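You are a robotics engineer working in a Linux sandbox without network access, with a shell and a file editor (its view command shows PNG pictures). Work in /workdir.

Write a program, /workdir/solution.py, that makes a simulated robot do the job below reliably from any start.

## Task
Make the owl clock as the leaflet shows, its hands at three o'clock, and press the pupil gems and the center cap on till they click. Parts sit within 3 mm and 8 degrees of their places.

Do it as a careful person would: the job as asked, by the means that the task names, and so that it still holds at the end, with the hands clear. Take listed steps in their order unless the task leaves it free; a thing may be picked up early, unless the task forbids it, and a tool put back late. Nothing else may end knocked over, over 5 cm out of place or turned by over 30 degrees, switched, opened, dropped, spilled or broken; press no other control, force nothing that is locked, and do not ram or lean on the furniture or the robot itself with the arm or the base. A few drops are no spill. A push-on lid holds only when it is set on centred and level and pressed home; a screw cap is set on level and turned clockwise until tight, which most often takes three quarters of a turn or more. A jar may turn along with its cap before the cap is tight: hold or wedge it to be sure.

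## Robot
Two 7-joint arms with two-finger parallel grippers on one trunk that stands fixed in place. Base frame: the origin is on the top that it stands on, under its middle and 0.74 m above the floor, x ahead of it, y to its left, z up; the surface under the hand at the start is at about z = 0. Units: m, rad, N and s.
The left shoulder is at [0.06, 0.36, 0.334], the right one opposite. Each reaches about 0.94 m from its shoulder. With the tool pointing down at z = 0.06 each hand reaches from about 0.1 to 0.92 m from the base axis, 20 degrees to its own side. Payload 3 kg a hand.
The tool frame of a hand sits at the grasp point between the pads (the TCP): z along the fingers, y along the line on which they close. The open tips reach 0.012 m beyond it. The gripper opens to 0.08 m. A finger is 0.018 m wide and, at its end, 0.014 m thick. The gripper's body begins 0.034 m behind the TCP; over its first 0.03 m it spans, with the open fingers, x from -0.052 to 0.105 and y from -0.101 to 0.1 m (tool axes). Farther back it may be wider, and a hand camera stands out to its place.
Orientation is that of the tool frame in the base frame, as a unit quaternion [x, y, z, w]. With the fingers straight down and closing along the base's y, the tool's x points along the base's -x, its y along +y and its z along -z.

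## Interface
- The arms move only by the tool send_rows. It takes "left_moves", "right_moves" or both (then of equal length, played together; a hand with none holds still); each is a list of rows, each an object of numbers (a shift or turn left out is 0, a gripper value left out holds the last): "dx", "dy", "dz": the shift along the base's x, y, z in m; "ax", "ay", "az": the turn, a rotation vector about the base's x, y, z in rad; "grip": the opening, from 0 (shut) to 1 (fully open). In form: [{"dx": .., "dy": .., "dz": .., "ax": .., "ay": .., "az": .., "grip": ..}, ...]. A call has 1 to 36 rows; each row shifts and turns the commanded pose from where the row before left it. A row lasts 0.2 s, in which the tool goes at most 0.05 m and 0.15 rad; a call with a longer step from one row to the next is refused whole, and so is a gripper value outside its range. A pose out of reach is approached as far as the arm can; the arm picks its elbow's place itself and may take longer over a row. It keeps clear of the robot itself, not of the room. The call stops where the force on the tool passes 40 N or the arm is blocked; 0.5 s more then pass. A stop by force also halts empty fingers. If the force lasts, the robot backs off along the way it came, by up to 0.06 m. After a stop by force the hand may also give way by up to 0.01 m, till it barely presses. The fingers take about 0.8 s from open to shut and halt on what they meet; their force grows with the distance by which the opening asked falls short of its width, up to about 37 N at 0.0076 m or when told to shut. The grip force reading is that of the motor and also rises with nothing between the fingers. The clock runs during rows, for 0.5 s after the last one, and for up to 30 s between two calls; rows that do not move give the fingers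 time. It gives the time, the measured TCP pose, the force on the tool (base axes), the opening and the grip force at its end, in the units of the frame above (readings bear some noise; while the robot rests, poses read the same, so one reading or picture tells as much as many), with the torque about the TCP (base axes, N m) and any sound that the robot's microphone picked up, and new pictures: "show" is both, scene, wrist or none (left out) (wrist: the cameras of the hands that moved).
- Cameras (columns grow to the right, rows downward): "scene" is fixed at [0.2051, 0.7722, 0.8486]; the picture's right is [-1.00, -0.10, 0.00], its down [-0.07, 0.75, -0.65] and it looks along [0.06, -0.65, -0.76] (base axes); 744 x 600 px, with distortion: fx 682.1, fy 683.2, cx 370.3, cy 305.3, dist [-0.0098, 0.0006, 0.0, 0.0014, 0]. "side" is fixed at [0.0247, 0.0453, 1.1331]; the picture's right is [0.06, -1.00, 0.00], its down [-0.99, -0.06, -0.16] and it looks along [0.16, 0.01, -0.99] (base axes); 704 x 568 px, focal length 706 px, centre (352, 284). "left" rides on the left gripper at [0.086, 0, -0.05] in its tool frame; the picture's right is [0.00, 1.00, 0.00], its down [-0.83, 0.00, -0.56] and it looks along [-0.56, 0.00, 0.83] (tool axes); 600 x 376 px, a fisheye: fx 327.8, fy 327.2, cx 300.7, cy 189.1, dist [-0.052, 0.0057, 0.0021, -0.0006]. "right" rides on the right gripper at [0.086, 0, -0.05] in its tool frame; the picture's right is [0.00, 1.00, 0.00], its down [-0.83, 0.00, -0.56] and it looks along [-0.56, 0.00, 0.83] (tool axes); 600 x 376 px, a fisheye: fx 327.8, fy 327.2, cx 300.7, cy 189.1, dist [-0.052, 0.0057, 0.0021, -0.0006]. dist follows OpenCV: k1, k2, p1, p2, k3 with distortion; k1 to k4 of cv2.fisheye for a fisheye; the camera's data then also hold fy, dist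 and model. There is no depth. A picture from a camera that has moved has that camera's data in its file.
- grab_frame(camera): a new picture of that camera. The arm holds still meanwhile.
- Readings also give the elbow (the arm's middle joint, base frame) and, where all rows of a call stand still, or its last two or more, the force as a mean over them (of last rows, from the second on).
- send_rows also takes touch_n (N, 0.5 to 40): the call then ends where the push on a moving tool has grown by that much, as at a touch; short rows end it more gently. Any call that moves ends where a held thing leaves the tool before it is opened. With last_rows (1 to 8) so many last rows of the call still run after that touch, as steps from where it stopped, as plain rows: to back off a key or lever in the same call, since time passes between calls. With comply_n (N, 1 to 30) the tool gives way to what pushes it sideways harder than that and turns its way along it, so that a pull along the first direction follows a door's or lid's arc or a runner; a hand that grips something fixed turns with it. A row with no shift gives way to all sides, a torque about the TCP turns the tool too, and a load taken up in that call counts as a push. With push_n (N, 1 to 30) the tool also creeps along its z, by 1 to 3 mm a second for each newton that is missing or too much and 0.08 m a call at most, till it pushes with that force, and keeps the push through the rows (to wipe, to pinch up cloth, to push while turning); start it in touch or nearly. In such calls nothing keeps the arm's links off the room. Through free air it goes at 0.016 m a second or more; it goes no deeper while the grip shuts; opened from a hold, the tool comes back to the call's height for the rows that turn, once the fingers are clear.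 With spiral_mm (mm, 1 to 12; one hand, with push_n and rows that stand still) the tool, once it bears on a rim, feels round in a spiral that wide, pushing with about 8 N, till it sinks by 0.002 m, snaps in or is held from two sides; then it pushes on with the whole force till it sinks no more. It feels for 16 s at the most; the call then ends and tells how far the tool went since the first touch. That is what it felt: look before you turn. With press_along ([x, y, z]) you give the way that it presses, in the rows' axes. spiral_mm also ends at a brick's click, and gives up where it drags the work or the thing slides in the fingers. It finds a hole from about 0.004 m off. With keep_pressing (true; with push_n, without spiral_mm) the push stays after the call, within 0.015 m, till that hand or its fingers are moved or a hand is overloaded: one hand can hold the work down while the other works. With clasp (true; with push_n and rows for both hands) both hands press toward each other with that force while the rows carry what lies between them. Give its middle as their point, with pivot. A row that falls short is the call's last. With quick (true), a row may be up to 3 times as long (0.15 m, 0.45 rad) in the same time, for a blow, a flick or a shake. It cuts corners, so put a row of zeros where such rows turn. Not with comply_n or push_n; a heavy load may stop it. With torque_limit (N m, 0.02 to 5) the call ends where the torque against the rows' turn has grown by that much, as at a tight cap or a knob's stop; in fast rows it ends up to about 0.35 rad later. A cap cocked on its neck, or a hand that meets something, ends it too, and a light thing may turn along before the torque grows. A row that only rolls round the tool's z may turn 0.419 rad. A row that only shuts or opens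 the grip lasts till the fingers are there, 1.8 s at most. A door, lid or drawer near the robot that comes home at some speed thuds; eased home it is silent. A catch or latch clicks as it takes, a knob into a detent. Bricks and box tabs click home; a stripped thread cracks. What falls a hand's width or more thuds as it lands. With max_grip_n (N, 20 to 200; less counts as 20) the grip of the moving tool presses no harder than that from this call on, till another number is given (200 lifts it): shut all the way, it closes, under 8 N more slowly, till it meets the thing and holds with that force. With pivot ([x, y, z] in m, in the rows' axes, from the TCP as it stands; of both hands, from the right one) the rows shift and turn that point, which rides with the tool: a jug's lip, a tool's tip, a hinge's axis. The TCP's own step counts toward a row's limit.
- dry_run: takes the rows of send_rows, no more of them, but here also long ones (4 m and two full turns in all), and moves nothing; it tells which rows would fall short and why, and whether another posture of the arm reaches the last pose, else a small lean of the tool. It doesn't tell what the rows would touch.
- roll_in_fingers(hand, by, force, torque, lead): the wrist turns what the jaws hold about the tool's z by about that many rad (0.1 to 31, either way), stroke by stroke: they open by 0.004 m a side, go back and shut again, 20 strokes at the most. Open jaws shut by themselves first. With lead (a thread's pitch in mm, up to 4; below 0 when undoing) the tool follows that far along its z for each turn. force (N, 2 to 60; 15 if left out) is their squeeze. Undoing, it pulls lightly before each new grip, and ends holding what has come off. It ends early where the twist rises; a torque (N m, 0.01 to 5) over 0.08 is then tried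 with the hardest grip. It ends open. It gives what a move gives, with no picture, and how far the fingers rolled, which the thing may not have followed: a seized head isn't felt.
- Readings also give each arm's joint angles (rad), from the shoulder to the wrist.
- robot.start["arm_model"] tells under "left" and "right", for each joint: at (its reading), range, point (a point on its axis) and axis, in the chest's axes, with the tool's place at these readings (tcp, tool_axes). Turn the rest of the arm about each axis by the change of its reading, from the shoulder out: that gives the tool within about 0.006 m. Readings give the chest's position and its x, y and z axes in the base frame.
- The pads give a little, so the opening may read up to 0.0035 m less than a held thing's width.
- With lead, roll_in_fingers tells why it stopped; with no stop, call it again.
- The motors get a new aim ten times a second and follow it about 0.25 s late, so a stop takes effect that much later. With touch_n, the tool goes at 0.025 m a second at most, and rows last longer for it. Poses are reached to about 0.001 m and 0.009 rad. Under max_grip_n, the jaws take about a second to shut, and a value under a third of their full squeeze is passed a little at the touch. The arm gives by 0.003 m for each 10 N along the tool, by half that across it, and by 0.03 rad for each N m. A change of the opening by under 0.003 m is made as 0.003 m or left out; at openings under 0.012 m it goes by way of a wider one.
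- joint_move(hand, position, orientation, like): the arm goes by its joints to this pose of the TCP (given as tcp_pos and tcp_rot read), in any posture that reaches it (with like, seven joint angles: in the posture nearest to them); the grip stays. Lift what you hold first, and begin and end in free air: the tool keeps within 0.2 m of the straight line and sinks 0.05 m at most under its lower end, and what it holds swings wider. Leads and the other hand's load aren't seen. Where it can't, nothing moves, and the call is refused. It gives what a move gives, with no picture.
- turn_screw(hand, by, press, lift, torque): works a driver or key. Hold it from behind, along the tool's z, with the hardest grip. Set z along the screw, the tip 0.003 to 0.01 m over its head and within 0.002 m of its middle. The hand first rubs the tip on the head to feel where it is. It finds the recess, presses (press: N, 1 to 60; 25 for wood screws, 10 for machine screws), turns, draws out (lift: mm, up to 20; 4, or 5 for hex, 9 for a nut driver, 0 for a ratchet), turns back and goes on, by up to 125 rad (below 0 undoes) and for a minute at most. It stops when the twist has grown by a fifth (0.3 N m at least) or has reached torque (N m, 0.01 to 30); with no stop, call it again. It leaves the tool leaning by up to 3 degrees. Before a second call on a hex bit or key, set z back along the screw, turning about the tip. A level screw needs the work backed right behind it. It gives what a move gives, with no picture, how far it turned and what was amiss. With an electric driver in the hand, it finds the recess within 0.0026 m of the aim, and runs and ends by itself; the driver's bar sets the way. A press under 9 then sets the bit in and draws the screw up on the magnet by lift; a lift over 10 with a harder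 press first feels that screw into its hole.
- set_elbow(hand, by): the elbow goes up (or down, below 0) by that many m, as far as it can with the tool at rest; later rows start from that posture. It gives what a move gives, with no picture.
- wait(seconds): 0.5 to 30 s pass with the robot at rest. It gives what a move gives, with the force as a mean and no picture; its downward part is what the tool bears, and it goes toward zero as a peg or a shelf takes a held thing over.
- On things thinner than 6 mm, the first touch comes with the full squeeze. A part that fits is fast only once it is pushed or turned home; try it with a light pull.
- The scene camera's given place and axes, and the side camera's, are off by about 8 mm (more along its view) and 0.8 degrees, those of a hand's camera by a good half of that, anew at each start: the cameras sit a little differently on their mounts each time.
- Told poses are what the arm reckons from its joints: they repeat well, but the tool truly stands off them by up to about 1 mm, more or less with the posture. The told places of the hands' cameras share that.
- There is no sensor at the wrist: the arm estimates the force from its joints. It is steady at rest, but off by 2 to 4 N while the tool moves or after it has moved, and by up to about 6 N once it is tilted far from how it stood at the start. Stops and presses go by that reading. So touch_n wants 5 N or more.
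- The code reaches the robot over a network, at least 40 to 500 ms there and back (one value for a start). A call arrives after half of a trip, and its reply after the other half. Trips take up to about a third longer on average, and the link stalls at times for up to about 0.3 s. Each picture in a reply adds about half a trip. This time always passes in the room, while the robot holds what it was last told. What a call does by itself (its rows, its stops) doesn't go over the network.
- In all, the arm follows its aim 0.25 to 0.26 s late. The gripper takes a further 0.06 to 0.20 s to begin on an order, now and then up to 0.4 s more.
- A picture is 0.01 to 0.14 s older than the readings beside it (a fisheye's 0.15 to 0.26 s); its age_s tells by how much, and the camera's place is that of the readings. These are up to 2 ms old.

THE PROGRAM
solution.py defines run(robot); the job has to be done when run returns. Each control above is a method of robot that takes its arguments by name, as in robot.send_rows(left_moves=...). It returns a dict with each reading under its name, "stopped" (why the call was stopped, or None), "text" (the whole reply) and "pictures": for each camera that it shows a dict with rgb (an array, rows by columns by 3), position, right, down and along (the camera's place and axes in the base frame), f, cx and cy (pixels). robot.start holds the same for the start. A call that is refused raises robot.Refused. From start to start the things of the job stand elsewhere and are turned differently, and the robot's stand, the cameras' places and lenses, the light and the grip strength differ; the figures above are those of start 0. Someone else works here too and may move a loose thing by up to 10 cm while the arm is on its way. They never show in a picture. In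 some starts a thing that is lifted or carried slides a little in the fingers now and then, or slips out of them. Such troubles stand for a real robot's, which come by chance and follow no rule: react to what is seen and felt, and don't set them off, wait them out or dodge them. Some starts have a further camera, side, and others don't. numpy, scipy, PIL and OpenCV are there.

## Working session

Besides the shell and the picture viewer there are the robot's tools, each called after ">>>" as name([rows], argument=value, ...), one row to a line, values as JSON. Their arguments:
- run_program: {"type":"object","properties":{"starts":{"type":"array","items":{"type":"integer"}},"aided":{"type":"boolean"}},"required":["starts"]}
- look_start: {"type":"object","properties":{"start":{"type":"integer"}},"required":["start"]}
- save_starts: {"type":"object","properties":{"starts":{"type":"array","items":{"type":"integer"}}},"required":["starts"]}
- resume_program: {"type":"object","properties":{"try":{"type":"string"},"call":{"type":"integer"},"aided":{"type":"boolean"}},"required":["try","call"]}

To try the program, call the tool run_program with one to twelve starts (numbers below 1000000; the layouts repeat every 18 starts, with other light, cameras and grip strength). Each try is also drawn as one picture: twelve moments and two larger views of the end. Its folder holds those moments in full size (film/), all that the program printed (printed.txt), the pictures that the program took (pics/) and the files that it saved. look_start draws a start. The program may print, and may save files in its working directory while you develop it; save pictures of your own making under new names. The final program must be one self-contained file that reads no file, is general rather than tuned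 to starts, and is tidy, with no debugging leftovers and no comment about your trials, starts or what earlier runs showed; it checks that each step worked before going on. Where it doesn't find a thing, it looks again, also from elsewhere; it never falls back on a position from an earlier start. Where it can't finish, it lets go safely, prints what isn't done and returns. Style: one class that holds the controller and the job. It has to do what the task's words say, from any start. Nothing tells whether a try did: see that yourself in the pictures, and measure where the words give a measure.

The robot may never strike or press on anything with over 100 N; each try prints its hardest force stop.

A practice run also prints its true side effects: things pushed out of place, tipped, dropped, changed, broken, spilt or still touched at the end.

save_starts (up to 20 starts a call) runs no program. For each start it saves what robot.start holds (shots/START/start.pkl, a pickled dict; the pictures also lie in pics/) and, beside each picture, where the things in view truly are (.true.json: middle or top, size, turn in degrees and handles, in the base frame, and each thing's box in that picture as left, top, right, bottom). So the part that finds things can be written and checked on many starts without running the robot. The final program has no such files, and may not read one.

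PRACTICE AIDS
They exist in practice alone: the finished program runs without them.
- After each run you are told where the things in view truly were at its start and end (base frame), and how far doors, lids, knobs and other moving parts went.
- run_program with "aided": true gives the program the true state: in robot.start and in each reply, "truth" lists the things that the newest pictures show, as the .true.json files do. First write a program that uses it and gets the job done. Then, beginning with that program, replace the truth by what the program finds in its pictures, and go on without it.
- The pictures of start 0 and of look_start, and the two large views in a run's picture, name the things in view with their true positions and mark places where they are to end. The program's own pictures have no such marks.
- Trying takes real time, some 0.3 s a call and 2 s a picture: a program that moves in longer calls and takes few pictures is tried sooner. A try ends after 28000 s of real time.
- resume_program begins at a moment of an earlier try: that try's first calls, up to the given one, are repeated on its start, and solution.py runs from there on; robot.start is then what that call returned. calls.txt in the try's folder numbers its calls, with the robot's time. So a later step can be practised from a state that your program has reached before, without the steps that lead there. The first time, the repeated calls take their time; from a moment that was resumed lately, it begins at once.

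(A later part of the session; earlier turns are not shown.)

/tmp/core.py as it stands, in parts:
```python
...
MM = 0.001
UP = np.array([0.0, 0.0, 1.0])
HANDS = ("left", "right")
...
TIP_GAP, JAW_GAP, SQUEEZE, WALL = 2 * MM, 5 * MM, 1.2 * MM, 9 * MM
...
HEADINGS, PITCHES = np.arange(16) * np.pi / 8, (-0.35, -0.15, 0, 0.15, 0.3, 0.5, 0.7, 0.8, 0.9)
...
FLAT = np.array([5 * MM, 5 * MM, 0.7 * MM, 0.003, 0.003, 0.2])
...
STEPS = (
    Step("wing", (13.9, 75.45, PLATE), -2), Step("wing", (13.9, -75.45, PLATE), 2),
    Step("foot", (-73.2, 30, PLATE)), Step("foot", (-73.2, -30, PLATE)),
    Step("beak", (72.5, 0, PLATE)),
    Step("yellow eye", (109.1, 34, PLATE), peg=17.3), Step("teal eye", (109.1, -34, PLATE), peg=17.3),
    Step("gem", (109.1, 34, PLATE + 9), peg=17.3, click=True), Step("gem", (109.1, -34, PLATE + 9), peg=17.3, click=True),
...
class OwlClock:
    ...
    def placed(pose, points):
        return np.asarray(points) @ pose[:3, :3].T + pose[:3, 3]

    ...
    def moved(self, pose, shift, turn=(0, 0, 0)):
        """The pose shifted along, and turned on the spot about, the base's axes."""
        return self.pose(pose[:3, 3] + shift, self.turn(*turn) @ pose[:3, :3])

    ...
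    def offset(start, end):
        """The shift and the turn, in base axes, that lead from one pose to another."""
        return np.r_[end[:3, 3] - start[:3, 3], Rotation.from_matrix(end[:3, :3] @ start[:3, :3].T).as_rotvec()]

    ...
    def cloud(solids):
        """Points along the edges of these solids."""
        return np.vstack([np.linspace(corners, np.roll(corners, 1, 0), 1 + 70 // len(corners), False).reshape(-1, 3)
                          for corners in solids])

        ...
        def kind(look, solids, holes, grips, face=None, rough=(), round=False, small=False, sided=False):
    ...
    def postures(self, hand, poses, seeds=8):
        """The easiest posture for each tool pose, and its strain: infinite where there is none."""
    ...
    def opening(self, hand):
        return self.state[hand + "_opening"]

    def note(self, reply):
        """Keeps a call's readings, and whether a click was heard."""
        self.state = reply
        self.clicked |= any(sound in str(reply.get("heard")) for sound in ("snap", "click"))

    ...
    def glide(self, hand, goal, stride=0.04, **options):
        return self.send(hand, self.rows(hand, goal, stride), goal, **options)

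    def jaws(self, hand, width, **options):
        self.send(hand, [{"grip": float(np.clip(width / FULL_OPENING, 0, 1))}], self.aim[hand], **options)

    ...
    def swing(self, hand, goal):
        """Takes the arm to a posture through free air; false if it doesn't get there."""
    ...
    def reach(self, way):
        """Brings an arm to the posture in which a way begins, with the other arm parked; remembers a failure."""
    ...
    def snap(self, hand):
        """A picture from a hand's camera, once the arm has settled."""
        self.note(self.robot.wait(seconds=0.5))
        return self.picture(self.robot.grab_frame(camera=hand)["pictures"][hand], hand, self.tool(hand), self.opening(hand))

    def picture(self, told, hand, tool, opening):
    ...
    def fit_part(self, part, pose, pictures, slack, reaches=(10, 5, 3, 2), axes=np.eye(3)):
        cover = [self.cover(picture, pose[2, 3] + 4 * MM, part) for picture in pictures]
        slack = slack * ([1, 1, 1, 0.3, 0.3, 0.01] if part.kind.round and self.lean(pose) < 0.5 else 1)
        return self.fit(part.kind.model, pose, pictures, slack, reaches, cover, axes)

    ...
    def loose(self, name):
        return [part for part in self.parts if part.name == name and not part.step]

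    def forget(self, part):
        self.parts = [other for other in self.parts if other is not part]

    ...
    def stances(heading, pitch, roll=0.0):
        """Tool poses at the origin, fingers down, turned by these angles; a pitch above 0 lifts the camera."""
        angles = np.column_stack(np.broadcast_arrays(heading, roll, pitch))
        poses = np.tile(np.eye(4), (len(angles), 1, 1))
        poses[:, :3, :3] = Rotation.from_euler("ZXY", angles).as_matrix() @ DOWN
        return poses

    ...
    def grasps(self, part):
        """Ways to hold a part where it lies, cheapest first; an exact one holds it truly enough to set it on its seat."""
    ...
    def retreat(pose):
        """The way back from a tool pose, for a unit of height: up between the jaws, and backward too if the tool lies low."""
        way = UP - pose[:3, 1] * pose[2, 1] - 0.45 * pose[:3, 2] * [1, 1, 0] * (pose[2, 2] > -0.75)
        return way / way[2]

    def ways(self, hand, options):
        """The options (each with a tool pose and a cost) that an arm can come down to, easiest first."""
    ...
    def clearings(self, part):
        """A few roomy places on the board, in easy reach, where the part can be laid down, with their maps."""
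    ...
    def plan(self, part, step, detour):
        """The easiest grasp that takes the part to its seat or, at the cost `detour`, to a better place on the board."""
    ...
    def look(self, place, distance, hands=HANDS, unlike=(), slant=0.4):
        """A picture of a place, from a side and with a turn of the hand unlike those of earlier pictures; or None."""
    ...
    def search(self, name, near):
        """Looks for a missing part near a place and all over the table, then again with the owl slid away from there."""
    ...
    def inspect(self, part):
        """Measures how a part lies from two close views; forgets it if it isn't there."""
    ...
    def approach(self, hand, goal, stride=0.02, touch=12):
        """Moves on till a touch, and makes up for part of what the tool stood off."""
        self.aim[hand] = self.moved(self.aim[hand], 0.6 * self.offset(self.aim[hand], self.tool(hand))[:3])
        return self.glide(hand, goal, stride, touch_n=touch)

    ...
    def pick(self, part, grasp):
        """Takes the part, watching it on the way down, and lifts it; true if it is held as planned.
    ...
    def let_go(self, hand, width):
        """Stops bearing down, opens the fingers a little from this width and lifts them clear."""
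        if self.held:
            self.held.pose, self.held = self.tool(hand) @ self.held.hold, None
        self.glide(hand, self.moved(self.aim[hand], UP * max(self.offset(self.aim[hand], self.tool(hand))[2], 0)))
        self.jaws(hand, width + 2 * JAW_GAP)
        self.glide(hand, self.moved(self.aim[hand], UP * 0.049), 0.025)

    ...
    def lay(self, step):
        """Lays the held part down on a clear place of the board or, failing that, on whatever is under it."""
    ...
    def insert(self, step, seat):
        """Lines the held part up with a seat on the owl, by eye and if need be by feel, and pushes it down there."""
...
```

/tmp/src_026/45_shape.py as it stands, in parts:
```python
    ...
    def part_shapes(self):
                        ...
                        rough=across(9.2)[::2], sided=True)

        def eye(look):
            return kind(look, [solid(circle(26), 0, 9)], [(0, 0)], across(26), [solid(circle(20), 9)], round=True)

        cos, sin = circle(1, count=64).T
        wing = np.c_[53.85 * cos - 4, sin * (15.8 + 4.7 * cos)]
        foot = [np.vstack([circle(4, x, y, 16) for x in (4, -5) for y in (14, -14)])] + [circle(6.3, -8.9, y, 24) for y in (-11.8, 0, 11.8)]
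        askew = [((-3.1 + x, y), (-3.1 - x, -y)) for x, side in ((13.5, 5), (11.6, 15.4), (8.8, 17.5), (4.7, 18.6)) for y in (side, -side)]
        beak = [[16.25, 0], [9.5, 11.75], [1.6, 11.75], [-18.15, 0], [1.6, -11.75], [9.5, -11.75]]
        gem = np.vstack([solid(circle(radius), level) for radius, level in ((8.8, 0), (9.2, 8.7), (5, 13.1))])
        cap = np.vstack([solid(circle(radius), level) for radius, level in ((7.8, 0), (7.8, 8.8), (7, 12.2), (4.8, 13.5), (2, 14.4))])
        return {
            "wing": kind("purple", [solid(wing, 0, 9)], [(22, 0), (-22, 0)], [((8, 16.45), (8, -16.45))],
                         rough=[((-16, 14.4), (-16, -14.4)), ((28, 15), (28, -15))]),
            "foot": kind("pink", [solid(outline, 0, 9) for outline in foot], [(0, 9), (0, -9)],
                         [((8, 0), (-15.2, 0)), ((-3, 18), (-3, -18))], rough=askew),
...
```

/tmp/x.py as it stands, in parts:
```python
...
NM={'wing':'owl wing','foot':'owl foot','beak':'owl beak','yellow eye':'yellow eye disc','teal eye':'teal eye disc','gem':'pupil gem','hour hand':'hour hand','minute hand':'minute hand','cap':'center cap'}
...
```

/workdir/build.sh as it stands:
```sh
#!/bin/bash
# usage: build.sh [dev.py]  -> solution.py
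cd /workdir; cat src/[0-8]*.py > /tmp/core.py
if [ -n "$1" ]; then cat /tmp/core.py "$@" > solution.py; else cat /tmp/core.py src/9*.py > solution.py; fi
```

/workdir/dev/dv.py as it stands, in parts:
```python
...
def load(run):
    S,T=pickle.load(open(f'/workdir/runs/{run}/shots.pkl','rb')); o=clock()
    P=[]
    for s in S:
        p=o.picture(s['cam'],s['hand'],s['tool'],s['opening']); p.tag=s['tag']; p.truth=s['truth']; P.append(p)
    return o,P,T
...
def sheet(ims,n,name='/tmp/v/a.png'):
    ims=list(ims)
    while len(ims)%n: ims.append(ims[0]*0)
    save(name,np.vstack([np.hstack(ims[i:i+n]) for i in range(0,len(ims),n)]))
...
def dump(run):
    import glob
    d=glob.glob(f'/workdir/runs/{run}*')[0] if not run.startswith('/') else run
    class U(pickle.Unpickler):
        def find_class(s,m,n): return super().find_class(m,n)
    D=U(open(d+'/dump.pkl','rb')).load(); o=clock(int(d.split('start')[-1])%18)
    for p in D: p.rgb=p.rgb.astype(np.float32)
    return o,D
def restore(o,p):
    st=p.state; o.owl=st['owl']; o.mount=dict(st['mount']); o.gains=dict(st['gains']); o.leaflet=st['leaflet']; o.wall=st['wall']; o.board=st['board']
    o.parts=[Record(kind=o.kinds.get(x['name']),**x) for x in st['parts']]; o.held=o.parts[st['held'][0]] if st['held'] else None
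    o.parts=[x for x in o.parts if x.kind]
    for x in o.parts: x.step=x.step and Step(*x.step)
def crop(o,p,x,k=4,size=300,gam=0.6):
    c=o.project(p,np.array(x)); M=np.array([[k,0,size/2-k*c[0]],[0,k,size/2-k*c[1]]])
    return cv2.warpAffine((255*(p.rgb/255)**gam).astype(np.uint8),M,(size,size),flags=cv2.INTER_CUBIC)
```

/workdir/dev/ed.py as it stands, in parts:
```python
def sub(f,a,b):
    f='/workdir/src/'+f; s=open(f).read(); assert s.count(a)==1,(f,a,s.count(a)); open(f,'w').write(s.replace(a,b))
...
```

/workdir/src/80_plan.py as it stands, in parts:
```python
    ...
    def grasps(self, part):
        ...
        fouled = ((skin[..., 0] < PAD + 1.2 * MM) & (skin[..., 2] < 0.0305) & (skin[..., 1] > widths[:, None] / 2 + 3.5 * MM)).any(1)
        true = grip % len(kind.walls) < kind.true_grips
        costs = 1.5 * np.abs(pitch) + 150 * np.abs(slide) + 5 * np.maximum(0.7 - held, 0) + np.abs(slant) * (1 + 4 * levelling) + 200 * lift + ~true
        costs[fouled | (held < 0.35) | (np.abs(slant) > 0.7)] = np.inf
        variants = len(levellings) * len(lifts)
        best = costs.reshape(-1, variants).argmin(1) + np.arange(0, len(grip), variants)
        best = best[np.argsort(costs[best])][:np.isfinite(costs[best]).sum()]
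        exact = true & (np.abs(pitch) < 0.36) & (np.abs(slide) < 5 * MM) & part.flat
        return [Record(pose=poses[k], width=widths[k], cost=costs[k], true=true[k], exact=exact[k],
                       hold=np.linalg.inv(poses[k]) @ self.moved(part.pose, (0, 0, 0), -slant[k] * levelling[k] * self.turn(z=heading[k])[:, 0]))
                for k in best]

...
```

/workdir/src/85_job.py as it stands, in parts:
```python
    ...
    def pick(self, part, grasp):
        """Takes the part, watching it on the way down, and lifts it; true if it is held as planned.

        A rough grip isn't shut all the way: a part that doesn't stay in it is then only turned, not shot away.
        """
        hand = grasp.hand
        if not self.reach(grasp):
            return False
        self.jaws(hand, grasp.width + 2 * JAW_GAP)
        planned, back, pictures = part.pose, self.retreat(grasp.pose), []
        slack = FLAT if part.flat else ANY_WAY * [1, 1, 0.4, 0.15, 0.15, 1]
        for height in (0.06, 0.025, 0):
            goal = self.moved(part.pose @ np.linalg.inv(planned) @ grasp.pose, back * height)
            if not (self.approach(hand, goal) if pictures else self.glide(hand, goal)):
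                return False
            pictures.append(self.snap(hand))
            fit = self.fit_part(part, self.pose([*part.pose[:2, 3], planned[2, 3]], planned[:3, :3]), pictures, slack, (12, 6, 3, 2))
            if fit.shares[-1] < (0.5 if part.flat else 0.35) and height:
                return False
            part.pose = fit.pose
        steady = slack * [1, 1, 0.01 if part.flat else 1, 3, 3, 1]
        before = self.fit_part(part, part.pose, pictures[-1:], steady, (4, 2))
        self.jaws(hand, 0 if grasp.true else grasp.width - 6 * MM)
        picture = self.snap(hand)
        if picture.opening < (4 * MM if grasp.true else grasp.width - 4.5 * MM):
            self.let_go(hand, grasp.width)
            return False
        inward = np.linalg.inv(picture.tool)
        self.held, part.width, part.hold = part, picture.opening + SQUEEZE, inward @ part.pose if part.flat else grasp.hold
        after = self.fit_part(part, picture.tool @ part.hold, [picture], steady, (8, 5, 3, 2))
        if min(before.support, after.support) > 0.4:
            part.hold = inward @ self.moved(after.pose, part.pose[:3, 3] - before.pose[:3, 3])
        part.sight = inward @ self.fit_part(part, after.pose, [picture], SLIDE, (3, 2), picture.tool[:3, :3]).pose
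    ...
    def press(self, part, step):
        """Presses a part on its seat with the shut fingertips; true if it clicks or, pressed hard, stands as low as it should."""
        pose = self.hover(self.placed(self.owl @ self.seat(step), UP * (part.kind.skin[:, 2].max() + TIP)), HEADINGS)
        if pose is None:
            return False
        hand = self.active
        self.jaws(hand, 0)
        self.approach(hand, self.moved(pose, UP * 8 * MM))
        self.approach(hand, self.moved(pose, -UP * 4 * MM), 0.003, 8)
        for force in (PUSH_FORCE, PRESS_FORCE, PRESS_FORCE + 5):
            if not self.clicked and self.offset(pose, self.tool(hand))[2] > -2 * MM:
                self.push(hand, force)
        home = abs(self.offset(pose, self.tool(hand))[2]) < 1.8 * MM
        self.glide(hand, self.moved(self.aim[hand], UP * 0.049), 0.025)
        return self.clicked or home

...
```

```bash
cd /workdir && cat > /tmp/exp_foot.py <<'E'
def work(d):
    global PITCHES
    import itertools
    keep=PITCHES
    step=STEPS[2]
    part=max(d.loose('foot'),key=lambda p:p.pose[0,3]); kind=part.kind; walls0=kind.walls
    def fetch():
        for _ in range(4):
            c=[p for p in d.loose('foot') if p.pose[0,3]>0.1]
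            if not c:
                d.parts=[p for p in d.parts if p.name!='foot']; d.search('foot',np.array([0.33,0.3,0])); continue
            if d.inspect(c[0]): return c[0]
    def relay(part):
        g=d.plan(part,step,-50)
        if g and d.pick(part,g) or d.held: d.lay(step)
    relay(fetch())
    outline=np.vstack([d.cloud([s[s[:,2]==0]]) for s in kind.solids])[:,:2]
    outline=np.vstack([np.linspace(s,np.roll(s,1,0),30).reshape(-1,3) for s in [x[x[:,2]==0][cv2.convexHull(np.float32(x[x[:,2]==0][:,:2]),returnPoints=False)[:,0]] for x in kind.solids]])[:,:2]
    last=None
    for ang,pitch,fwd in TRIALS:
        part=fetch()
        if part is None: print('lost'); return
        if last: print(*last[0],'moved',(last[1][:3,:3].T@(part.pose[:3,3]-last[2][:3,3])*1e3).round()[:2],'turned %.0f'%np.degrees(d.offset(last[2],part.pose)[5]),flush=True)
        if not part.flat or np.linalg.norm(part.pose[:2,3]-d.clearings(part)[0][0][:2])>0.035:
            relay(part); part=fetch()
        u=np.array([np.cos(np.radians(ang)),np.sin(np.radians(ang))]); v=np.array([-u[1],u[0]]); c=np.array([-3.1e-3,0])
        near=outline[np.abs((outline-c)@v)<7e-3]; s=(near-c)@u
        grip=[(c+u*s.max())*1e3,(c+u*s.min())*1e3]
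        kind.walls=np.array([[np.linspace([*p,0.5],[*p,8.5],10) for p in grip]])*MM; kind.true_grips=0; PITCHES=(pitch,)
        G=d.grasps(part); kind.walls=walls0; kind.true_grips=2; PITCHES=keep
        mid=d.placed(part.pose,[-3.1e-3,0,0])
        G=[g for g in G if (np.cross(part.pose[:3,:3]@np.r_[u,0],g.pose[:3,0])[2]>0)]
        base=min(G,key=lambda g:g.cost)
        f=base.pose[:3,0]*[1,1,0]; f/=np.linalg.norm(f)
        pose=d.moved(base.pose,f*fwd*MM)
        g=Record(**{**vars(base),'pose':pose})
        W=[w for h in HANDS for w in d.ways(h,[g])]
        if not W: print(ang,pitch,fwd,'no way'); last=None; continue
        w=min(W,key=lambda w:w.total+0.5*(w.hand!=d.active)); hand=w.hand
        if not d.reach(w): last=None; continue
        d.jaws(hand,w.width+2*JAW_GAP); back=d.retreat(pose); planned=part.pose
        d.glide(hand,d.moved(pose,back*0.03)); pic=d.snap(hand)
        part.pose=d.fit_part(part,part.pose,[pic],FLAT*[1,1,0.01,1,1,1],(12,6,3,2)).pose
        goal=part.pose@np.linalg.inv(planned)@pose
        d.glide(hand,d.moved(goal,back*0.01),0.02); d.approach(hand,goal)
        d.jaws(hand,SHUT(w.width)); d.note(d.robot.wait(seconds=0.5)); w1=d.opening(hand); f1=d.state[hand+'_grasp_force']
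        d.glide(hand,d.moved(goal,UP*0.02),0.01); d.note(d.robot.wait(seconds=1)); w2=d.opening(hand)
        d.glide(hand,goal,0.005,touch_n=10); d.let_go(hand,w.width)
        last=(('ang',ang,'pitch',pitch,'fwd',fwd,'w %.1f -> %.1f %.1f F%.0f z%.1f'%(w.width*1e3,w1*1e3,w2*1e3,f1,goal[2,3]*1e3)),d.pose(axes=np.c_[f,np.cross(UP,f),UP]),part.pose.copy())
SHUT=lambda w:0
TRIALS=[(a,0.9,f) for f in (0,3) for a in (53,-53,60,-60,33,-33,20,-20,43,-43,70,-70)]+[(0,0.9,0)]
E
grep -n "pic3[0-3]\|\[3[0-3]\]" runs/034_start123/log.txt | cut -c1-120 | head; ls shots
```

```text
98: 168 #123   fit seated owl [30] s0.91 n539 [-0.1 -0.1  0.1] [ 0.1 -0.1 -0.1]
99: 168 #123   fit seated purple [30] s0.87 n147 [ 0.1  0.2 -0.1] [-0.6 -0.1  0.1]
108: 202 #141   fit pick pink [33] s0.97 n151 [-0.4 -0.9 -1. ] [-0.1  0.   0.1]
0
1
10
105
11
113
114
116
12
13
14
15
16
17
2
3
4
5
6
7
8
9
```

>>> save_starts(starts=[123])

```text
shots/123: start.pkl, pics/000_scene.true.json, pics/000_right.true.json, pics/000_left.true.json, pics/000_side.true.json
```

```bash
cd /workdir && python3 dev/resume.py 034_start123 30 /tmp/exp_foot.py && sed -n 96,106p runs/034_start123/log.txt | cut -c1-140
```

```text
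 166 #120   send r True grip z47.5 [ 0.   0.  -0.1] [0. 0. 0.] F[-0.5  1.1  1.5] w43.5
 166 #121  PUT_ON wing -> True
 168 #123   fit seated owl [30] s0.91 n539 [-0.1 -0.1  0.1] [ 0.1 -0.1 -0.1]
 168 #123   fit seated purple [30] s0.87 n147 [ 0.1  0.2 -0.1] [-0.6 -0.1  0.1]
 168 #123  SEATED wing[303.7   6.2  33.3] h2 l0 -> True
 168 #123 DO_STEP wing -> True
 168 #123 SET_TIME -> None
 174 #128   RECOGNISE -> fit s0.97 True
 183 #133   RECOGNISE -> fit s0.97 True
 183 #133  INSPECT foot[ 43.7 223.   -0.1] h159 l0 -> True
 183 #133  PLAN foot[ 43.7 223.   -0.1] h159 l0 -> way(left False tot4.8 g3.3 w39 at[ 49. 218.  17.] z[-0.42, 0.66, -0.62] yaw-58)
```

```bash
cd /workdir && python3 dev/resume.py 034_start123 31 /tmp/exp_foot.py
```

```text
(no output)
```

>>> resume_program(try="034_start123", call=123)

```text
start 123: the program ran to its end; ended at 239 s after 45 calls; force stops 0; side effects: none; picture: runs/037_start123/film.png
truly, at the start (base frame, m): owl clock body middle [0.325, 0.08, 0.036], turned -90.0 degrees; owl wing middle [0.42, 0.359, 0.014], turned -17.0 degrees; yellow eye disc middle [0.442, -0.082, 0.014], turned -137.0 degrees; owl foot middle [0.253, 0.346, 0.014], turned -94.0 degrees; owl wing middle [0.402, -0.236, 0.014], turned 37.0 degrees; teal eye disc middle [0.373, 0.219, 0.014], turned -72.0 degrees; owl foot middle [0.047, 0.22, 0.005], turned 69.0 degrees; owl beak middle [0.357, -0.064, 0.014], turned -115.0 degrees; hour hand middle [0.236, -0.07, 0.014], turned -90.0 degrees; minute hand middle [0.166, -0.1, 0.014], turned 134.0 degrees; pupil gem middle [0.284, 0.23, 0.016], turned 180.0 degrees; pupil gem middle [0.31, 0.28, 0.016], turned -90.0 degrees; center cap middle [0.32, -0.125, 0.016],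 turned -90.0 degrees; owl clock leaflet middle [0.603, 0.07, 0.133], turned -90.0 degrees
truly, at the end (base frame, m): owl clock body middle [0.324, 0.08, 0.036], turned -90.0 degrees; owl wing middle [0.299, 0.156, 0.039], turned -92.0 degrees; yellow eye disc middle [0.442, -0.082, 0.014], turned -137.0 degrees; owl foot middle [0.253, 0.346, 0.014], turned -94.0 degrees; owl wing middle [0.3, 0.005, 0.039], turned -88.0 degrees; teal eye disc middle [0.373, 0.219, 0.014], turned -72.0 degrees; owl foot middle [0.047, 0.22, 0.005], turned 69.0 degrees; owl beak middle [0.357, -0.064, 0.014], turned -115.0 degrees; hour hand middle [0.236, -0.07, 0.014], turned -90.0 degrees; minute hand middle [0.166, -0.1, 0.014], turned 134.0 degrees; pupil gem middle [0.284, 0.23, 0.016], turned 180.0 degrees; pupil gem middle [0.31, 0.28, 0.016], turned -90.0 degrees; center cap middle [0.32, -0.125, 0.016], turned -90.0 degrees; beige project board middle [0.325, 0.08, 0.005], turned -90.0 degrees; owl clock leaflet middle [0.603, 0.07, 0.133], turned -90.0 degrees
Traceback (most recent call last):
  File "solution.py", line 1556, in run
    try: work(d)
         ~~~~^^^
  File "solution.py", line 1591, in work
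    base=min(G,key=lambda g:g.cost)
ValueError: min() iterable argument is empty
```

```bash
cd /workdir && sed -e 's/  */ /g' runs/037_start123/log.txt | cut -c1-170 | head -30
```

```text
 172 #4 RECOGNISE -> fit s0.98 True
 178 #7 RECOGNISE -> fit s0.96 True
 178 #7 INSPECT foot[257.1 347.4 8.9] h-4 l0 -> True
 178 #7 PLAN foot[257.1 347.4 8.9] h-4 l0 -> way(left False tot8.2 g1.0 w39 at[254. 348. 23.] z[0.0, 0.0, -1.0] yaw-41)
 191 #12 send l True grip z114.7 [-0.5 -0. -0.3] [0.3 0. 0.2] F[0.3 0.3 1. ] w49.0
 193 #15 fit pick pink [2] s0.99 n171 [-0.9 -0.4 0.1] [-0. 0. 0.3]
 196 #16 send l True touch=12 z49.1 [ 0.5 -0.5 1.1] [ 0.2 -0.1 -0. ] F[-0.9 0.6 1.3] w49.0
 197 #18 fit pick pink [2, 3] s0.99 n365 [0.1 0.1 0. ] [-0.1 0. 0.2]
 198 #19 FELL left [-2.876, -0.168, 2.59, 2.943, -2.133, -0.101, 1.129] [-0.143, -0.602, -0.007, 2.602, -0.003, 1.14, -1.573] room 27 time_s: 198.1 / left_tcp_pos: [0.254
 198 #19 send l False touch=12 z49.2 [ 0.5 -0.7 26.1] [ 0. -0. -0.2] F[-1. 0.4 1.5] w49.0
 198 #19 PICK foot[257.5 346.7 8.8] h-4 l0 -> False
 207 #24 RECOGNISE -> fit s0.98 True
 214 #28 RECOGNISE -> fit s0.99 True
 214 #28 fit keep_track owl [5] s0.34 n86 [0. 4.5 1.4] [-0.3 -0.1 4.9]
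 214 #28 fit spot_owl owl [5] s0.30 n74 [-2.2 -0.3 0.1] [ 0. -0. -3.1]
 214 #28 INSPECT foot[257. 346.2 9.1] h-4 l0 -> True
 214 #28 PLAN foot[257. 346.2 9.1] h-4 l0 -> way(left False tot8.3 g1.0 w39 at[254. 346. 23.] z[0.0, 0.0, -1.0] yaw-157)
 220 #31 REFUSED joint_move it found no way there; nothing moved 
 from [-1.4, 0.02, 1.36, 2.85, 0.02, -0.49, 0.52] to [-1.45, -0.15, 1.34, 2.88, -1.16, -0.47, -0.02] left
 222 #33 REFUSED joint_move it found no way there; nothing moved 
 from [-1.36, -0.06, 1.29, 2.87, -0.53, -0.48, 0.22] to [-1.45, -0.15, 1.34, 2.88, -1.16, -0.47, -0.02] left
 223 #35 REFUSED joint_move it found no way there; nothing moved 
 from [-1.33, -0.09, 1.25, 2.89, -0.79, -0.47, 0.04] to [-1.45, -0.15, 1.34, 2.88, -1.16, -0.47, -0.02] left
 223 #36 REPLY send_rows stopped in row 3 (left hand): the arm was blocked (arm near the robot's body); the command 
 225 #36 send l False z184.2 [27.7 9.9 14.6] [-7.8 -0.9 14.9] F[ 1.2 -0.5 -0.2] w49.0
 225 #36 REACH way(left False tot8.3 g1.0 w39 at[254. 346. 23.] z[0.0, 0.0, -1.0] yaw-157) -> False
 225 #36 PICK foot[257. 346.2 9.1] h-4 l0 -> False
 230 #40 RECOGNISE -> fit s1.00 True
 239 #45 RECOGNISE -> fit s1.00 True
 239 #45 fit keep_track owl [7] s0.45 n113 [-0.4 3.7 0.4] [-0.4 -0.2 3. ]
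```

```bash
cd /workdir && python3 - <<'E'
s=open('/tmp/exp_foot.py').read()
s=s.replace('''        g=d.plan(part,step,-50)
        if g and d.pick(part,g) or d.held: d.lay(step)''','''        W=[w for h in HANDS for w in d.ways(h,[g for g in d.grasps(part) if g.true][:40])]
        g=min(W,key=lambda w:w.total)
        if d.pick(part,g) or d.held: d.lay(step)''')
s=s.replace("G=[g for g in G if (np.cross(part.pose[:3,:3]@np.r_[u,0],g.pose[:3,0])[2]>0)]","")
s=s.replace("base=min(G,key=lambda g:g.cost)","base=min(G,key=lambda g:g.cost+0.01*g.pose[0,0])")
open('/tmp/exp_foot.py','w').write(s)
E
cat > /tmp/t3.py <<'E'
import sys; sys.path.insert(0,'/workdir/dev')
from dv import *
o,D=dump('034_start123'); d=o
restore(o,D[31])
part=max(d.loose('foot'),key=lambda p:p.pose[0,3]); kind=part.kind
outline=np.vstack([np.linspace(s,np.roll(s,1,0),30).reshape(-1,3) for s in [x[x[:,2]==0][cv2.convexHull(np.float32(x[x[:,2]==0][:,:2]),returnPoints=False)[:,0]] for x in kind.solids]])[:,:2]
part.pose=d.pose([0.33,0.34,0.009])
for ang in (53,60,33,20,43,70,0):
    u=np.array([np.cos(np.radians(ang)),np.sin(np.radians(ang))]); v=np.array([-u[1],u[0]]); c=np.array([-3.1e-3,0])
    near=outline[np.abs((outline-c)@v)<7e-3]; s=(near-c)@u
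    grip=[(c+u*s.max())*1e3,(c+u*s.min())*1e3]
    kind.walls=np.array([[np.linspace([*p,0.5],[*p,8.5],10) for p in grip]])*MM; kind.true_grips=0; core.PITCHES=(0.9,)
    G=d.grasps(part); print(ang,grip,len(G),[round(g.cost,2) for g in G])
E
python3 /tmp/t3.py
```

```text
53 [array([ 8.58, 15.51]), array([-14.64, -15.31])] 2 [np.float64(3.35), np.float64(3.35)]
60 [array([ 6.72, 17.01]), array([-12.81, -16.82])] 2 [np.float64(3.35), np.float64(3.35)]
33 [array([11.54,  9.51]), array([-17.85,  -9.58])] 1 [np.float64(3.35)]
20 [array([10.27,  4.87]), array([-17.58,  -5.27])] 1 [np.float64(3.35)]
43 [array([10.6 , 12.78]), array([-16.69, -12.68])] 1 [np.float64(3.35)]
70 [array([ 3.6, 18.4]), array([ -9.72, -18.18])] 2 [np.float64(3.35), np.float64(3.35)]
0 [array([8., 0.]), array([-15.2,   0. ])] 1 [np.float64(3.35)]
```

```bash
cd /workdir && sed -i 's/        base=min(G,key/        if not G: print(ang,"no grasp"); last=None; relay(part); continue\n        base=min(G,key/' /tmp/exp_foot.py && python3 dev/resume.py 034_start123 31 /tmp/exp_foot.py
```

```text
(no output)
```

>>> resume_program(try="034_start123", call=123)

```text
start 123: the program ran to its end; ended at 906 s after 562 calls; force stops 0; side effects: none; picture: runs/038_start123/film.png
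truly, at the start (base frame, m): owl clock body middle [0.325, 0.08, 0.036], turned -90.0 degrees; owl wing middle [0.42, 0.359, 0.014], turned -17.0 degrees; yellow eye disc middle [0.442, -0.082, 0.014], turned -137.0 degrees; owl foot middle [0.253, 0.346, 0.014], turned -94.0 degrees; owl wing middle [0.402, -0.236, 0.014], turned 37.0 degrees; teal eye disc middle [0.373, 0.219, 0.014], turned -72.0 degrees; owl foot middle [0.047, 0.22, 0.005], turned 69.0 degrees; owl beak middle [0.357, -0.064, 0.014], turned -115.0 degrees; hour hand middle [0.236, -0.07, 0.014], turned -90.0 degrees; minute hand middle [0.166, -0.1, 0.014], turned 134.0 degrees; pupil gem middle [0.284, 0.23, 0.016], turned 180.0 degrees; pupil gem middle [0.31, 0.28, 0.016], turned -90.0 degrees; center cap middle [0.32, -0.125, 0.016], turned -90.0 degrees; owl clock leaflet middle [0.603, 0.07, 0.133], turned -90.0 degrees
truly, at the end (base frame, m): owl clock body middle [0.324, 0.08, 0.036], turned -90.0 degrees; owl wing middle [0.299, 0.156, 0.039], turned -92.0 degrees; yellow eye disc middle [0.442, -0.082, 0.014], turned -137.0 degrees; owl foot middle [0.327, -0.188, 0.014], turned -90.0 degrees; owl wing middle [0.3, 0.005, 0.039], turned -88.0 degrees; teal eye disc middle [0.373, 0.219, 0.014], turned -72.0 degrees; owl foot middle [0.047, 0.22, 0.005], turned 69.0 degrees; owl beak middle [0.357, -0.064, 0.014], turned -115.0 degrees; hour hand middle [0.235, -0.07, 0.014], turned -90.0 degrees; minute hand middle [0.166, -0.1, 0.014], turned 134.0 degrees; pupil gem middle [0.284, 0.23, 0.016], turned 180.0 degrees; pupil gem middle [0.31, 0.28, 0.016], turned -90.0 degrees; center cap middle [0.32, -0.125, 0.016], turned -90.0 degrees; beige project board middle [0.325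, 0.08, 0.005], turned -90.0 degrees; owl clock leaflet middle [0.603, 0.07, 0.133], turned -90.0 degrees
ang 53 pitch 0.9 fwd 0 w 38.6 -> 36.8 36.8 F27 z26.1 moved [ 0. -0.] turned 0
ang -53 pitch 0.9 fwd 0 w 38.6 -> 37.1 37.1 F27 z25.9 moved [26.  3.] turned -15
ang 60 pitch 0.9 fwd 0 w 39.1 -> 37.4 37.4 F27 z25.9 moved [ 0. -1.] turned 0
ang -60 pitch 0.9 fwd 0 w 39.1 -> 37.8 37.8 F27 z26.1 moved [ 0. -0.] turned -0
ang 33 pitch 0.9 fwd 0 w 35.0 -> 22.1 22.1 F27 z26.0 moved [12. -0.] turned 35
-33 0.9 0 no way
ang 20 pitch 0.9 fwd 0 w 29.6 -> 21.8 21.8 F27 z25.7 moved [ 5. -0.] turned 20
ang -20 pitch 0.9 fwd 0 w 29.6 -> 22.1 22.1 F27 z25.9 moved [-2. -0.] turned -19
ang 43 pitch 0.9 fwd 0 w 37.3 -> 21.8 21.8 F27 z26.0 moved [14. -1.] turned 43
ang -43 pitch 0.9 fwd 0 w 37.3 -> 22.1 22.1 F27 z25.9 moved [-5. -2.] turned -42
ang 70 pitch 0.9 fwd 0 w 38.9 -> 37.8 37.8 F26 z25.9 moved [ 0. -0.] turned -0
-70 0.9 0 no way
ang 53 pitch 0.9 fwd 3 w 38.6 -> 36.8 36.8 F27 z25.9 moved [ 1. -0.] turned 0
-53 0.9 3 no way
ang 60 pitch 0.9 fwd 3 w 39.1 -> 37.4 37.4 F27 z25.9 moved [ 1. -1.] turned 0
-60 0.9 3 no way
ang 33 pitch 0.9 fwd 3 w 35.0 -> 21.8 21.8 F23 z26.0 moved [ 9. -1.] turned 32
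-33 0.9 3 no way
ang 20 pitch 0.9 fwd 3 w 29.6 -> 22.1 22.1 F27 z26.1 moved [ 4. -0.] turned 18
ang -20 pitch 0.9 fwd 3 w 29.6 -> 22.1 22.1 F26 z26.0 moved [-1.  0.] turned -20
ang 43 pitch 0.9 fwd 3 w 37.3 -> 35.5 35.5 F27 z25.8 moved [ 1. -0.] turned 0
-43 0.9 3 no way
ang 70 pitch 0.9 fwd 3 w 38.9 -> 37.8 37.8 F27 z25.7 moved [ 0. -0.] turned -0
ang -70 pitch 0.9 fwd 3 w 38.9 -> 37.1 37.1 F28 z25.9 moved [ 0. -1.] turned 1
0 0.9 0 no way
```

```bash
cd /workdir && python3 - <<'E'
import sys; sys.path.insert(0,'dev')
from ed import *
sub('45_shape.py','((13.5, 5), (11.6, 15.4), (8.8, 17.5), (4.7, 18.6))','((13.9, 5.1), (14.7, 9.5), (9.6, 17), (6, 18.4))')
sub('85_job.py','''        """Takes the part, watching it on the way down, and lifts it; true if it is held as planned.

        A rough grip isn't shut all the way: a part that doesn't stay in it is then only turned, not shot away.
        """
''','''        """Takes the part, watching it on the way down, and lifts it; true if it is held as planned."""
''')
sub('85_job.py','self.jaws(hand, 0 if grasp.true else grasp.width - 6 * MM)','self.jaws(hand, 0)')
sub('85_job.py','if picture.opening < (4 * MM if grasp.true else grasp.width - 4.5 * MM):','if picture.opening < 4 * MM:')
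sub('80_plan.py','cost=costs[k], true=true[k], exact','cost=costs[k], exact')
E
grep -n "\.true\b" src/*; for f in runs/*/log.txt; do grep -H -A30 "left the tool" $f | grep -E "left the tool|INSPECT|PUT_ON|LAY" | head -4 | sed -e 's/  */ /g' -e 's/stopped.*left the tool.*/LEFT/' -e 's/runs.//' -e 's/.log.txt//' | cut -c1-110; done; ls -d runs/*/log.txt | wc -l
```

```text
012_start17: 418 #258 REPLY send_rows LEFT
012_start17- 422 #260 LAY beak -> None
012_start17- 431 #266 INSPECT beak[314.6 -71.7 8.8] h20 l0 -> True
012_start17- 469 #294 PUT_ON beak -> True
012_start6: 500 #331 REPLY joint_move LEFT
012_start6- 502 #331 PUT_ON yellow eye -> False
012_start6- 505 #333 LAY yellow eye -> None
012_start6- 513 #339 INSPECT yellow eye[ 439.6 -156.3 9.1] h23 l0 -> True
014_start24: 882 #676 REPLY joint_move LEFT
014_start24- 884 #676 PUT_ON minute hand -> False
014_start24- 886 #678 LAY minute hand -> None
014_start24- 894 #684 INSPECT minute hand[312.1 144.4 8.5] h112 l0 -> True
015_start24: 155 #109 REPLY send_rows LEFT
015_start24- 160 #112 LAY wing -> None
015_start24- 183 #133 INSPECT wing[ 417. -346.9 8.3] h64 l0 -> True
015_start24- 211 #144 INSPECT wing[ 418.1 -346.2 8.7] h64 l0 -> True
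015_start27: 632 #511 REPLY joint_move LEFT
015_start27- 634 #511 PUT_ON minute hand -> False
015_start27- 637 #513 LAY minute hand -> None
015_start27- 652 #520 INSPECT minute hand[139.7 -69.4 2.4] h-180 l22 TILTED -> True
017_start7:1073 #798 REPLY send_rows LEFT
017_start7-1077 #801 LAY wing -> None
017_start7-1088 #808 INSPECT wing[377.5 309.9 8.6] h-113 l11 TILTED -> True
021_start100: 112 #68 REPLY send_rows LEFT
021_start100- 118 #72 LAY wing -> None
021_start100- 126 #78 INSPECT wing[391.8 266.5 8.6] h-45 l0 -> True
021_start100- 159 #107 PUT_ON wing -> True
026_start112: 526 #350 REPLY send_rows LEFT
026_start112- 531 #353 LAY yellow eye -> None
026_start112- 539 #359 INSPECT yellow eye[ 429.4 -177. 9.2] h36 l0 -> True
026_start112- 578 #389 PUT_ON yellow eye -> True
026_start114: 324 #232 REPLY send_rows LEFT
026_start114- 328 #235 LAY foot -> None
026_start114- 339 #242 INSPECT foot[249.8 310.5 8.8] h-69 l30 TILTED -> True
026_start114- 383 #272 LAY foot -> None
026_start115: 382 #274 REPLY joint_move LEFT
026_start115- 385 #274 PUT_ON beak -> False
026_start115- 388 #277 LAY beak -> None
026_start115- 395 #283 INSPECT beak[364.5 -36.4 37.4] h18 l23 TILTED -> True
026_start116: 468 #357 REPLY send_rows LEFT
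026_start116- 472 #360 LAY beak -> None
026_start116- 479 #366 INSPECT beak[327.5 200.9 8.2] h-14 l0 -> True
026_start116: 586 #462 REPLY send_rows LEFT
026_start117: 930 #591 REPLY send_rows LEFT
026_start117- 940 #595 PUT_ON minute hand -> True
026_start117- 958 #607 INSPECT cap[ 319.6 -125. 9. ] h-9 l0 -> True
033_start116: 806 #66 REPLY send_rows LEFT
033_start116- 810 #69 LAY wing -> None
033_start116- 816 #75 INSPECT wing[289.4 88.2 39.8] h-20 l19 TILTED -> True
033_start116- 845 #100 LAY wing -> None
034_start120: 592 #501 REPLY joint_move LEFT
034_start120- 593 #501 PUT_ON wing -> False
034_start120- 596 #504 LAY wing -> None
034_start120- 603 #510 INSPECT wing[ 384.7 -160. 6. ] h-136 l11 TILTED -> True
034_start132: 160 #112 REPLY send_rows LEFT
034_start132- 164 #115 LAY wing -> None
034_start132- 174 #121 INSPECT wing[ 435.1 -315.6 8.7] h61 l0 -> True
034_start132: 357 #259 REPLY joint_move LEFT
034_start134: 382 #221 REPLY joint_move LEFT
034_start134- 384 #221 PUT_ON foot -> False
034_start134- 388 #224 LAY foot -> None
034_start134- 397 #230 INSPECT foot[266.6 110.6 8.8] h105 l0 -> True
038_start123: 293 #85 REPLY send_rows LEFT
038_start123- 307 #96 INSPECT foot[ 312.9 -208.3 8.9] h-17 l0 -> True
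038_start123- 340 #121 INSPECT foot[ 314.5 -207.3 9.1] h-17 l0 -> True
038_start123- 377 #147 INSPECT foot[ 313.5 -208. 9.1] h-17 l0 -> True
79
```

```bash
cd /workdir && cat > /tmp/exp_flip.py <<'E'
def flip(d,name,spot,pitch_to=-1.5):
    part=d.loose(name)[0]
    d.inspect(part)
    G=[g for g in d.grasps(part) if g.pose[2,2]>-0.72 and g.cost<3.3]
    W=sorted([w for h in HANDS for w in d.ways(h,G[:30])],key=lambda w:w.total)
    if not W or not d.pick(part,W[0]): print(name,'not picked'); return
    hand=d.active
    poses=d.stances(HEADINGS,pitch_to); poses[:,:3,3]=[*spot,0.125]
    W=[]
    ang,st=d.postures(hand,poses); k=st.argmin()
    if not d.swing(hand,ang[k]): print('no swing')
    d.jaws(hand,part.width+0.012); d.held=None
    d.glide(hand,d.moved(d.aim[hand],UP*0.04))
    d.forget(part)
    pics=[]
    for _ in range(2):
        pics.append(d.look(np.array([*spot,0.01]),0.18,unlike=pics))
        print(name,pics[-1].n,[(t['name'],t.get('middle') or t.get('top'),t.get('turned',t.get('turn'))) for t in (d.truth or []) if NM[name] in t['name']] if _ else '')
def work(d):
    flip(d,'wing',(0.28,-0.2))
    flip(d,'yellow eye',(0.38,-0.16))
    flip(d,'beak',(0.2,0.3))
    flip(d,'gem',(0.37,0.3))
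    flip(d,'cap',(0.28,-0.12))
    flip(d,'hour hand',(0.22,-0.16))
E
grep -n "DO_STEP\|SURVEY\|fit .*\[1[0-9]\]\|fit .*\[2[0-4]\]" runs/034_start123/log.txt | cut -c1-110 | head -30; python3 -c "
import json;print(json.load(open('shots/123/pics/000_side.true.json')))" | cut -c1-400
```

```text
31:  67 #37   fit spot_owl owl [10] s0.92 n749 [-1.5  1.2  0. ] [-0.  -0.4 -0.1]
35:  74 #43 SURVEY -> True
39:  89 #51   fit keep_track owl [14] s0.47 n131 [0.6 1.7 0.4] [-0.   0.1  2.8]
40:  89 #51   fit spot_owl owl [14] s0.29 n74 [-7.  -4.9 -3.1] [ 0.1 -0.1 -4.3]
44:  96 #56   fit pick purple [15] s0.93 n156 [0.3 0.1 0.1] [ 0.  0. -0.]
49: 102 #62   fit pick purple [17] s0.84 n152 [-0.1  0.1  0. ] [ 0.3 -0.  -0.1]
51: 105 #65   fit pick purple [18] s0.85 n138 [ 0.1  0.8 -0. ] [-0.  -0.1 -0.4]
52: 105 #65   fit pick purple [18] s0.84 n137 [-0.  0. -0.] [ 0. -0.  0.]
54: 113 #72     fit follow_hold purple [19] s0.96 n154 [ 1.   0.  -0.3] [-0.2  0.2  0.1]
55: 113 #72    fit insert owl [19] s0.95 n542 [-0.4  0.  -0.6] [ 0. -0. -0.]
56: 115 #75     fit follow_hold purple [20] s0.93 n151 [ 1.1 -0.  -0.6] [-0.4  0.2  0.1]
65: 124 #84   fit seated owl [21] s0.91 n584 [-0.1  0.  -0.5] [ 0.  -0.1  0.2]
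66: 124 #84   fit seated purple [21] s0.86 n146 [-0.2  0.2 -0.1] [-0.2  0.1 -0.1]
68: 124 #84 DO_STEP wing -> True
75: 139 #96   fit pick purple [24] s0.90 n149 [-0.  -0.1  0.2] [ 0.  0. -0.]
101: 168 #123 DO_STEP wing -> True
235: 667 #370 DO_STEP foot -> False
{'time_s': 0.0, 'things': [{'name': 'owl clock body', 'centre': [0.325, 0.08, 0.036], 'size': [0.183, 0.251, 0.053], 'yaw': -90.0, 'tilt': 0, 'foot_top_z': [0.009, 0.062], 'box': [288, 184, 418, 326]}, {'name': 'owl wing', 'centre': [0.42, 0.359, 0.014], 'size': [0.033, 0.108, 0.009], 'yaw': -17.0, 'tilt': 0, 'foot_top_z': [0.009, 0.018], 'box': [239, 128, 276, 168]}, {'name': 'yellow eye disc', '
```

```bash
cd /workdir && sed -i "s/t.get('middle') or t.get('top'),t.get('turned',t.get('turn'))/t['centre'],t['yaw'],t['tilt']/; s/\[(t\['name'\],/[(/" /tmp/exp_flip.py && python3 dev/resume.py 034_start123 22 /tmp/exp_flip.py
```

```text
(no output)
```

>>> resume_program(try="034_start123", call=84, aided=true)

```text
start 123: the program ran to its end; ended at 432 s after 222 calls; force stops 0; side effects: none; picture: runs/039_start123/film.png
truly, at the start (base frame, m): owl clock body middle [0.325, 0.08, 0.036], turned -90.0 degrees; owl wing middle [0.42, 0.359, 0.014], turned -17.0 degrees; yellow eye disc middle [0.442, -0.082, 0.014], turned -137.0 degrees; owl foot middle [0.253, 0.346, 0.014], turned -94.0 degrees; owl wing middle [0.402, -0.236, 0.014], turned 37.0 degrees; teal eye disc middle [0.373, 0.219, 0.014], turned -72.0 degrees; owl foot middle [0.047, 0.22, 0.005], turned 69.0 degrees; owl beak middle [0.357, -0.064, 0.014], turned -115.0 degrees; hour hand middle [0.236, -0.07, 0.014], turned -90.0 degrees; minute hand middle [0.166, -0.1, 0.014], turned 134.0 degrees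; pupil gem middle [0.284, 0.23, 0.016], turned 180.0 degrees; pupil gem middle [0.31, 0.28, 0.016], turned -90.0 degrees; center cap middle [0.32, -0.125, 0.016], turned -90.0 degrees; owl clock leaflet middle [0.603, 0.07, 0.133], turned -90.0 degrees
truly, at the end (base frame, m): owl clock body middle [0.324, 0.08, 0.036], turned -90.0 degrees; owl wing middle [0.299, 0.156, 0.039], turned -92.0 degrees; yellow eye disc middle [0.393, -0.132, 0.014], turned 77.0 degrees; owl foot middle [0.253, 0.346, 0.014], turned -94.0 degrees; owl wing middle [0.278, -0.199, 0.014], turned 113.0 degrees; teal eye disc middle [0.373, 0.219, 0.014], turned -72.0 degrees; owl foot middle [0.047, 0.22, 0.005], turned 69.0 degrees; owl beak middle [0.256, 0.28, 0.014], turned -30.0 degrees; hour hand middle [0.118, -0.14, 0.005], turned -24.0 degrees; minute hand middle [0.166, -0.1, 0.014], turned 134.0 degrees; pupil gem middle [0.411, 0.332, 0.016], turned -12.0 degrees; pupil gem middle [0.31, 0.28, 0.016], turned -90.0 degrees; center cap middle [0.275, -0.121, 0.017], turned 132.0 degrees; beige project board middle [0.325, 0.08, 0.005], turned -90.0 degrees; owl clock leaflet middle [0.603, 0.07, 0.133], turned -90.0 degrees
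wing 6 
wing 7 [([0.299, 0.156, 0.039], -92.0, 0), ([0.278, -0.199, 0.014], 113.0, 180)]
yellow eye 14 
yellow eye 15 [([0.393, -0.132, 0.014], 77.0, 180)]
beak 22 
beak 23 [([0.256, 0.28, 0.014], -30.0, 180)]
gem 30 
gem 31 [([0.411, 0.332, 0.016], -12.0, 0), ([0.31, 0.28, 0.016], -90.0, 0)]
cap 38 
cap 39 [([0.275, -0.121, 0.017], 132.0, 153)]
hour hand 46 
hour hand 47 [([0.118, -0.14, 0.005], -24.0, 0)]
```

```bash
cd /workdir && cat > /tmp/t4.py <<'E'
import sys; sys.path.insert(0,'/workdir/dev')
from dv import *
o,D=dump('039_start123')
restore(o,D[47])
ims=[]
for ks,x,z in (((1,),[0.402,-0.236,0.018],2.2),((6,7),[0.278,-0.199,0.018],2.2),((9,),[0.442,-0.082,0.018],3),((14,15),[0.393,-0.132,0.018],3),((17,),[0.357,-0.064,0.018],4),((22,23),[0.256,0.28,0.018],4),((33,),[0.32,-0.125,0.018],5),((38,39),[0.275,-0.121,0.018],5)):
    for k in ks: ims.append(crop(o,D[k],x,k=z*0.7,size=260,gam=0.8))
sheet([np.hstack(ims[i:i+3]) for i in range(0,12,3)],2)
E
rm -f /tmp/v/a.png; python3 /tmp/t4.py
```

```text
(no output)
```

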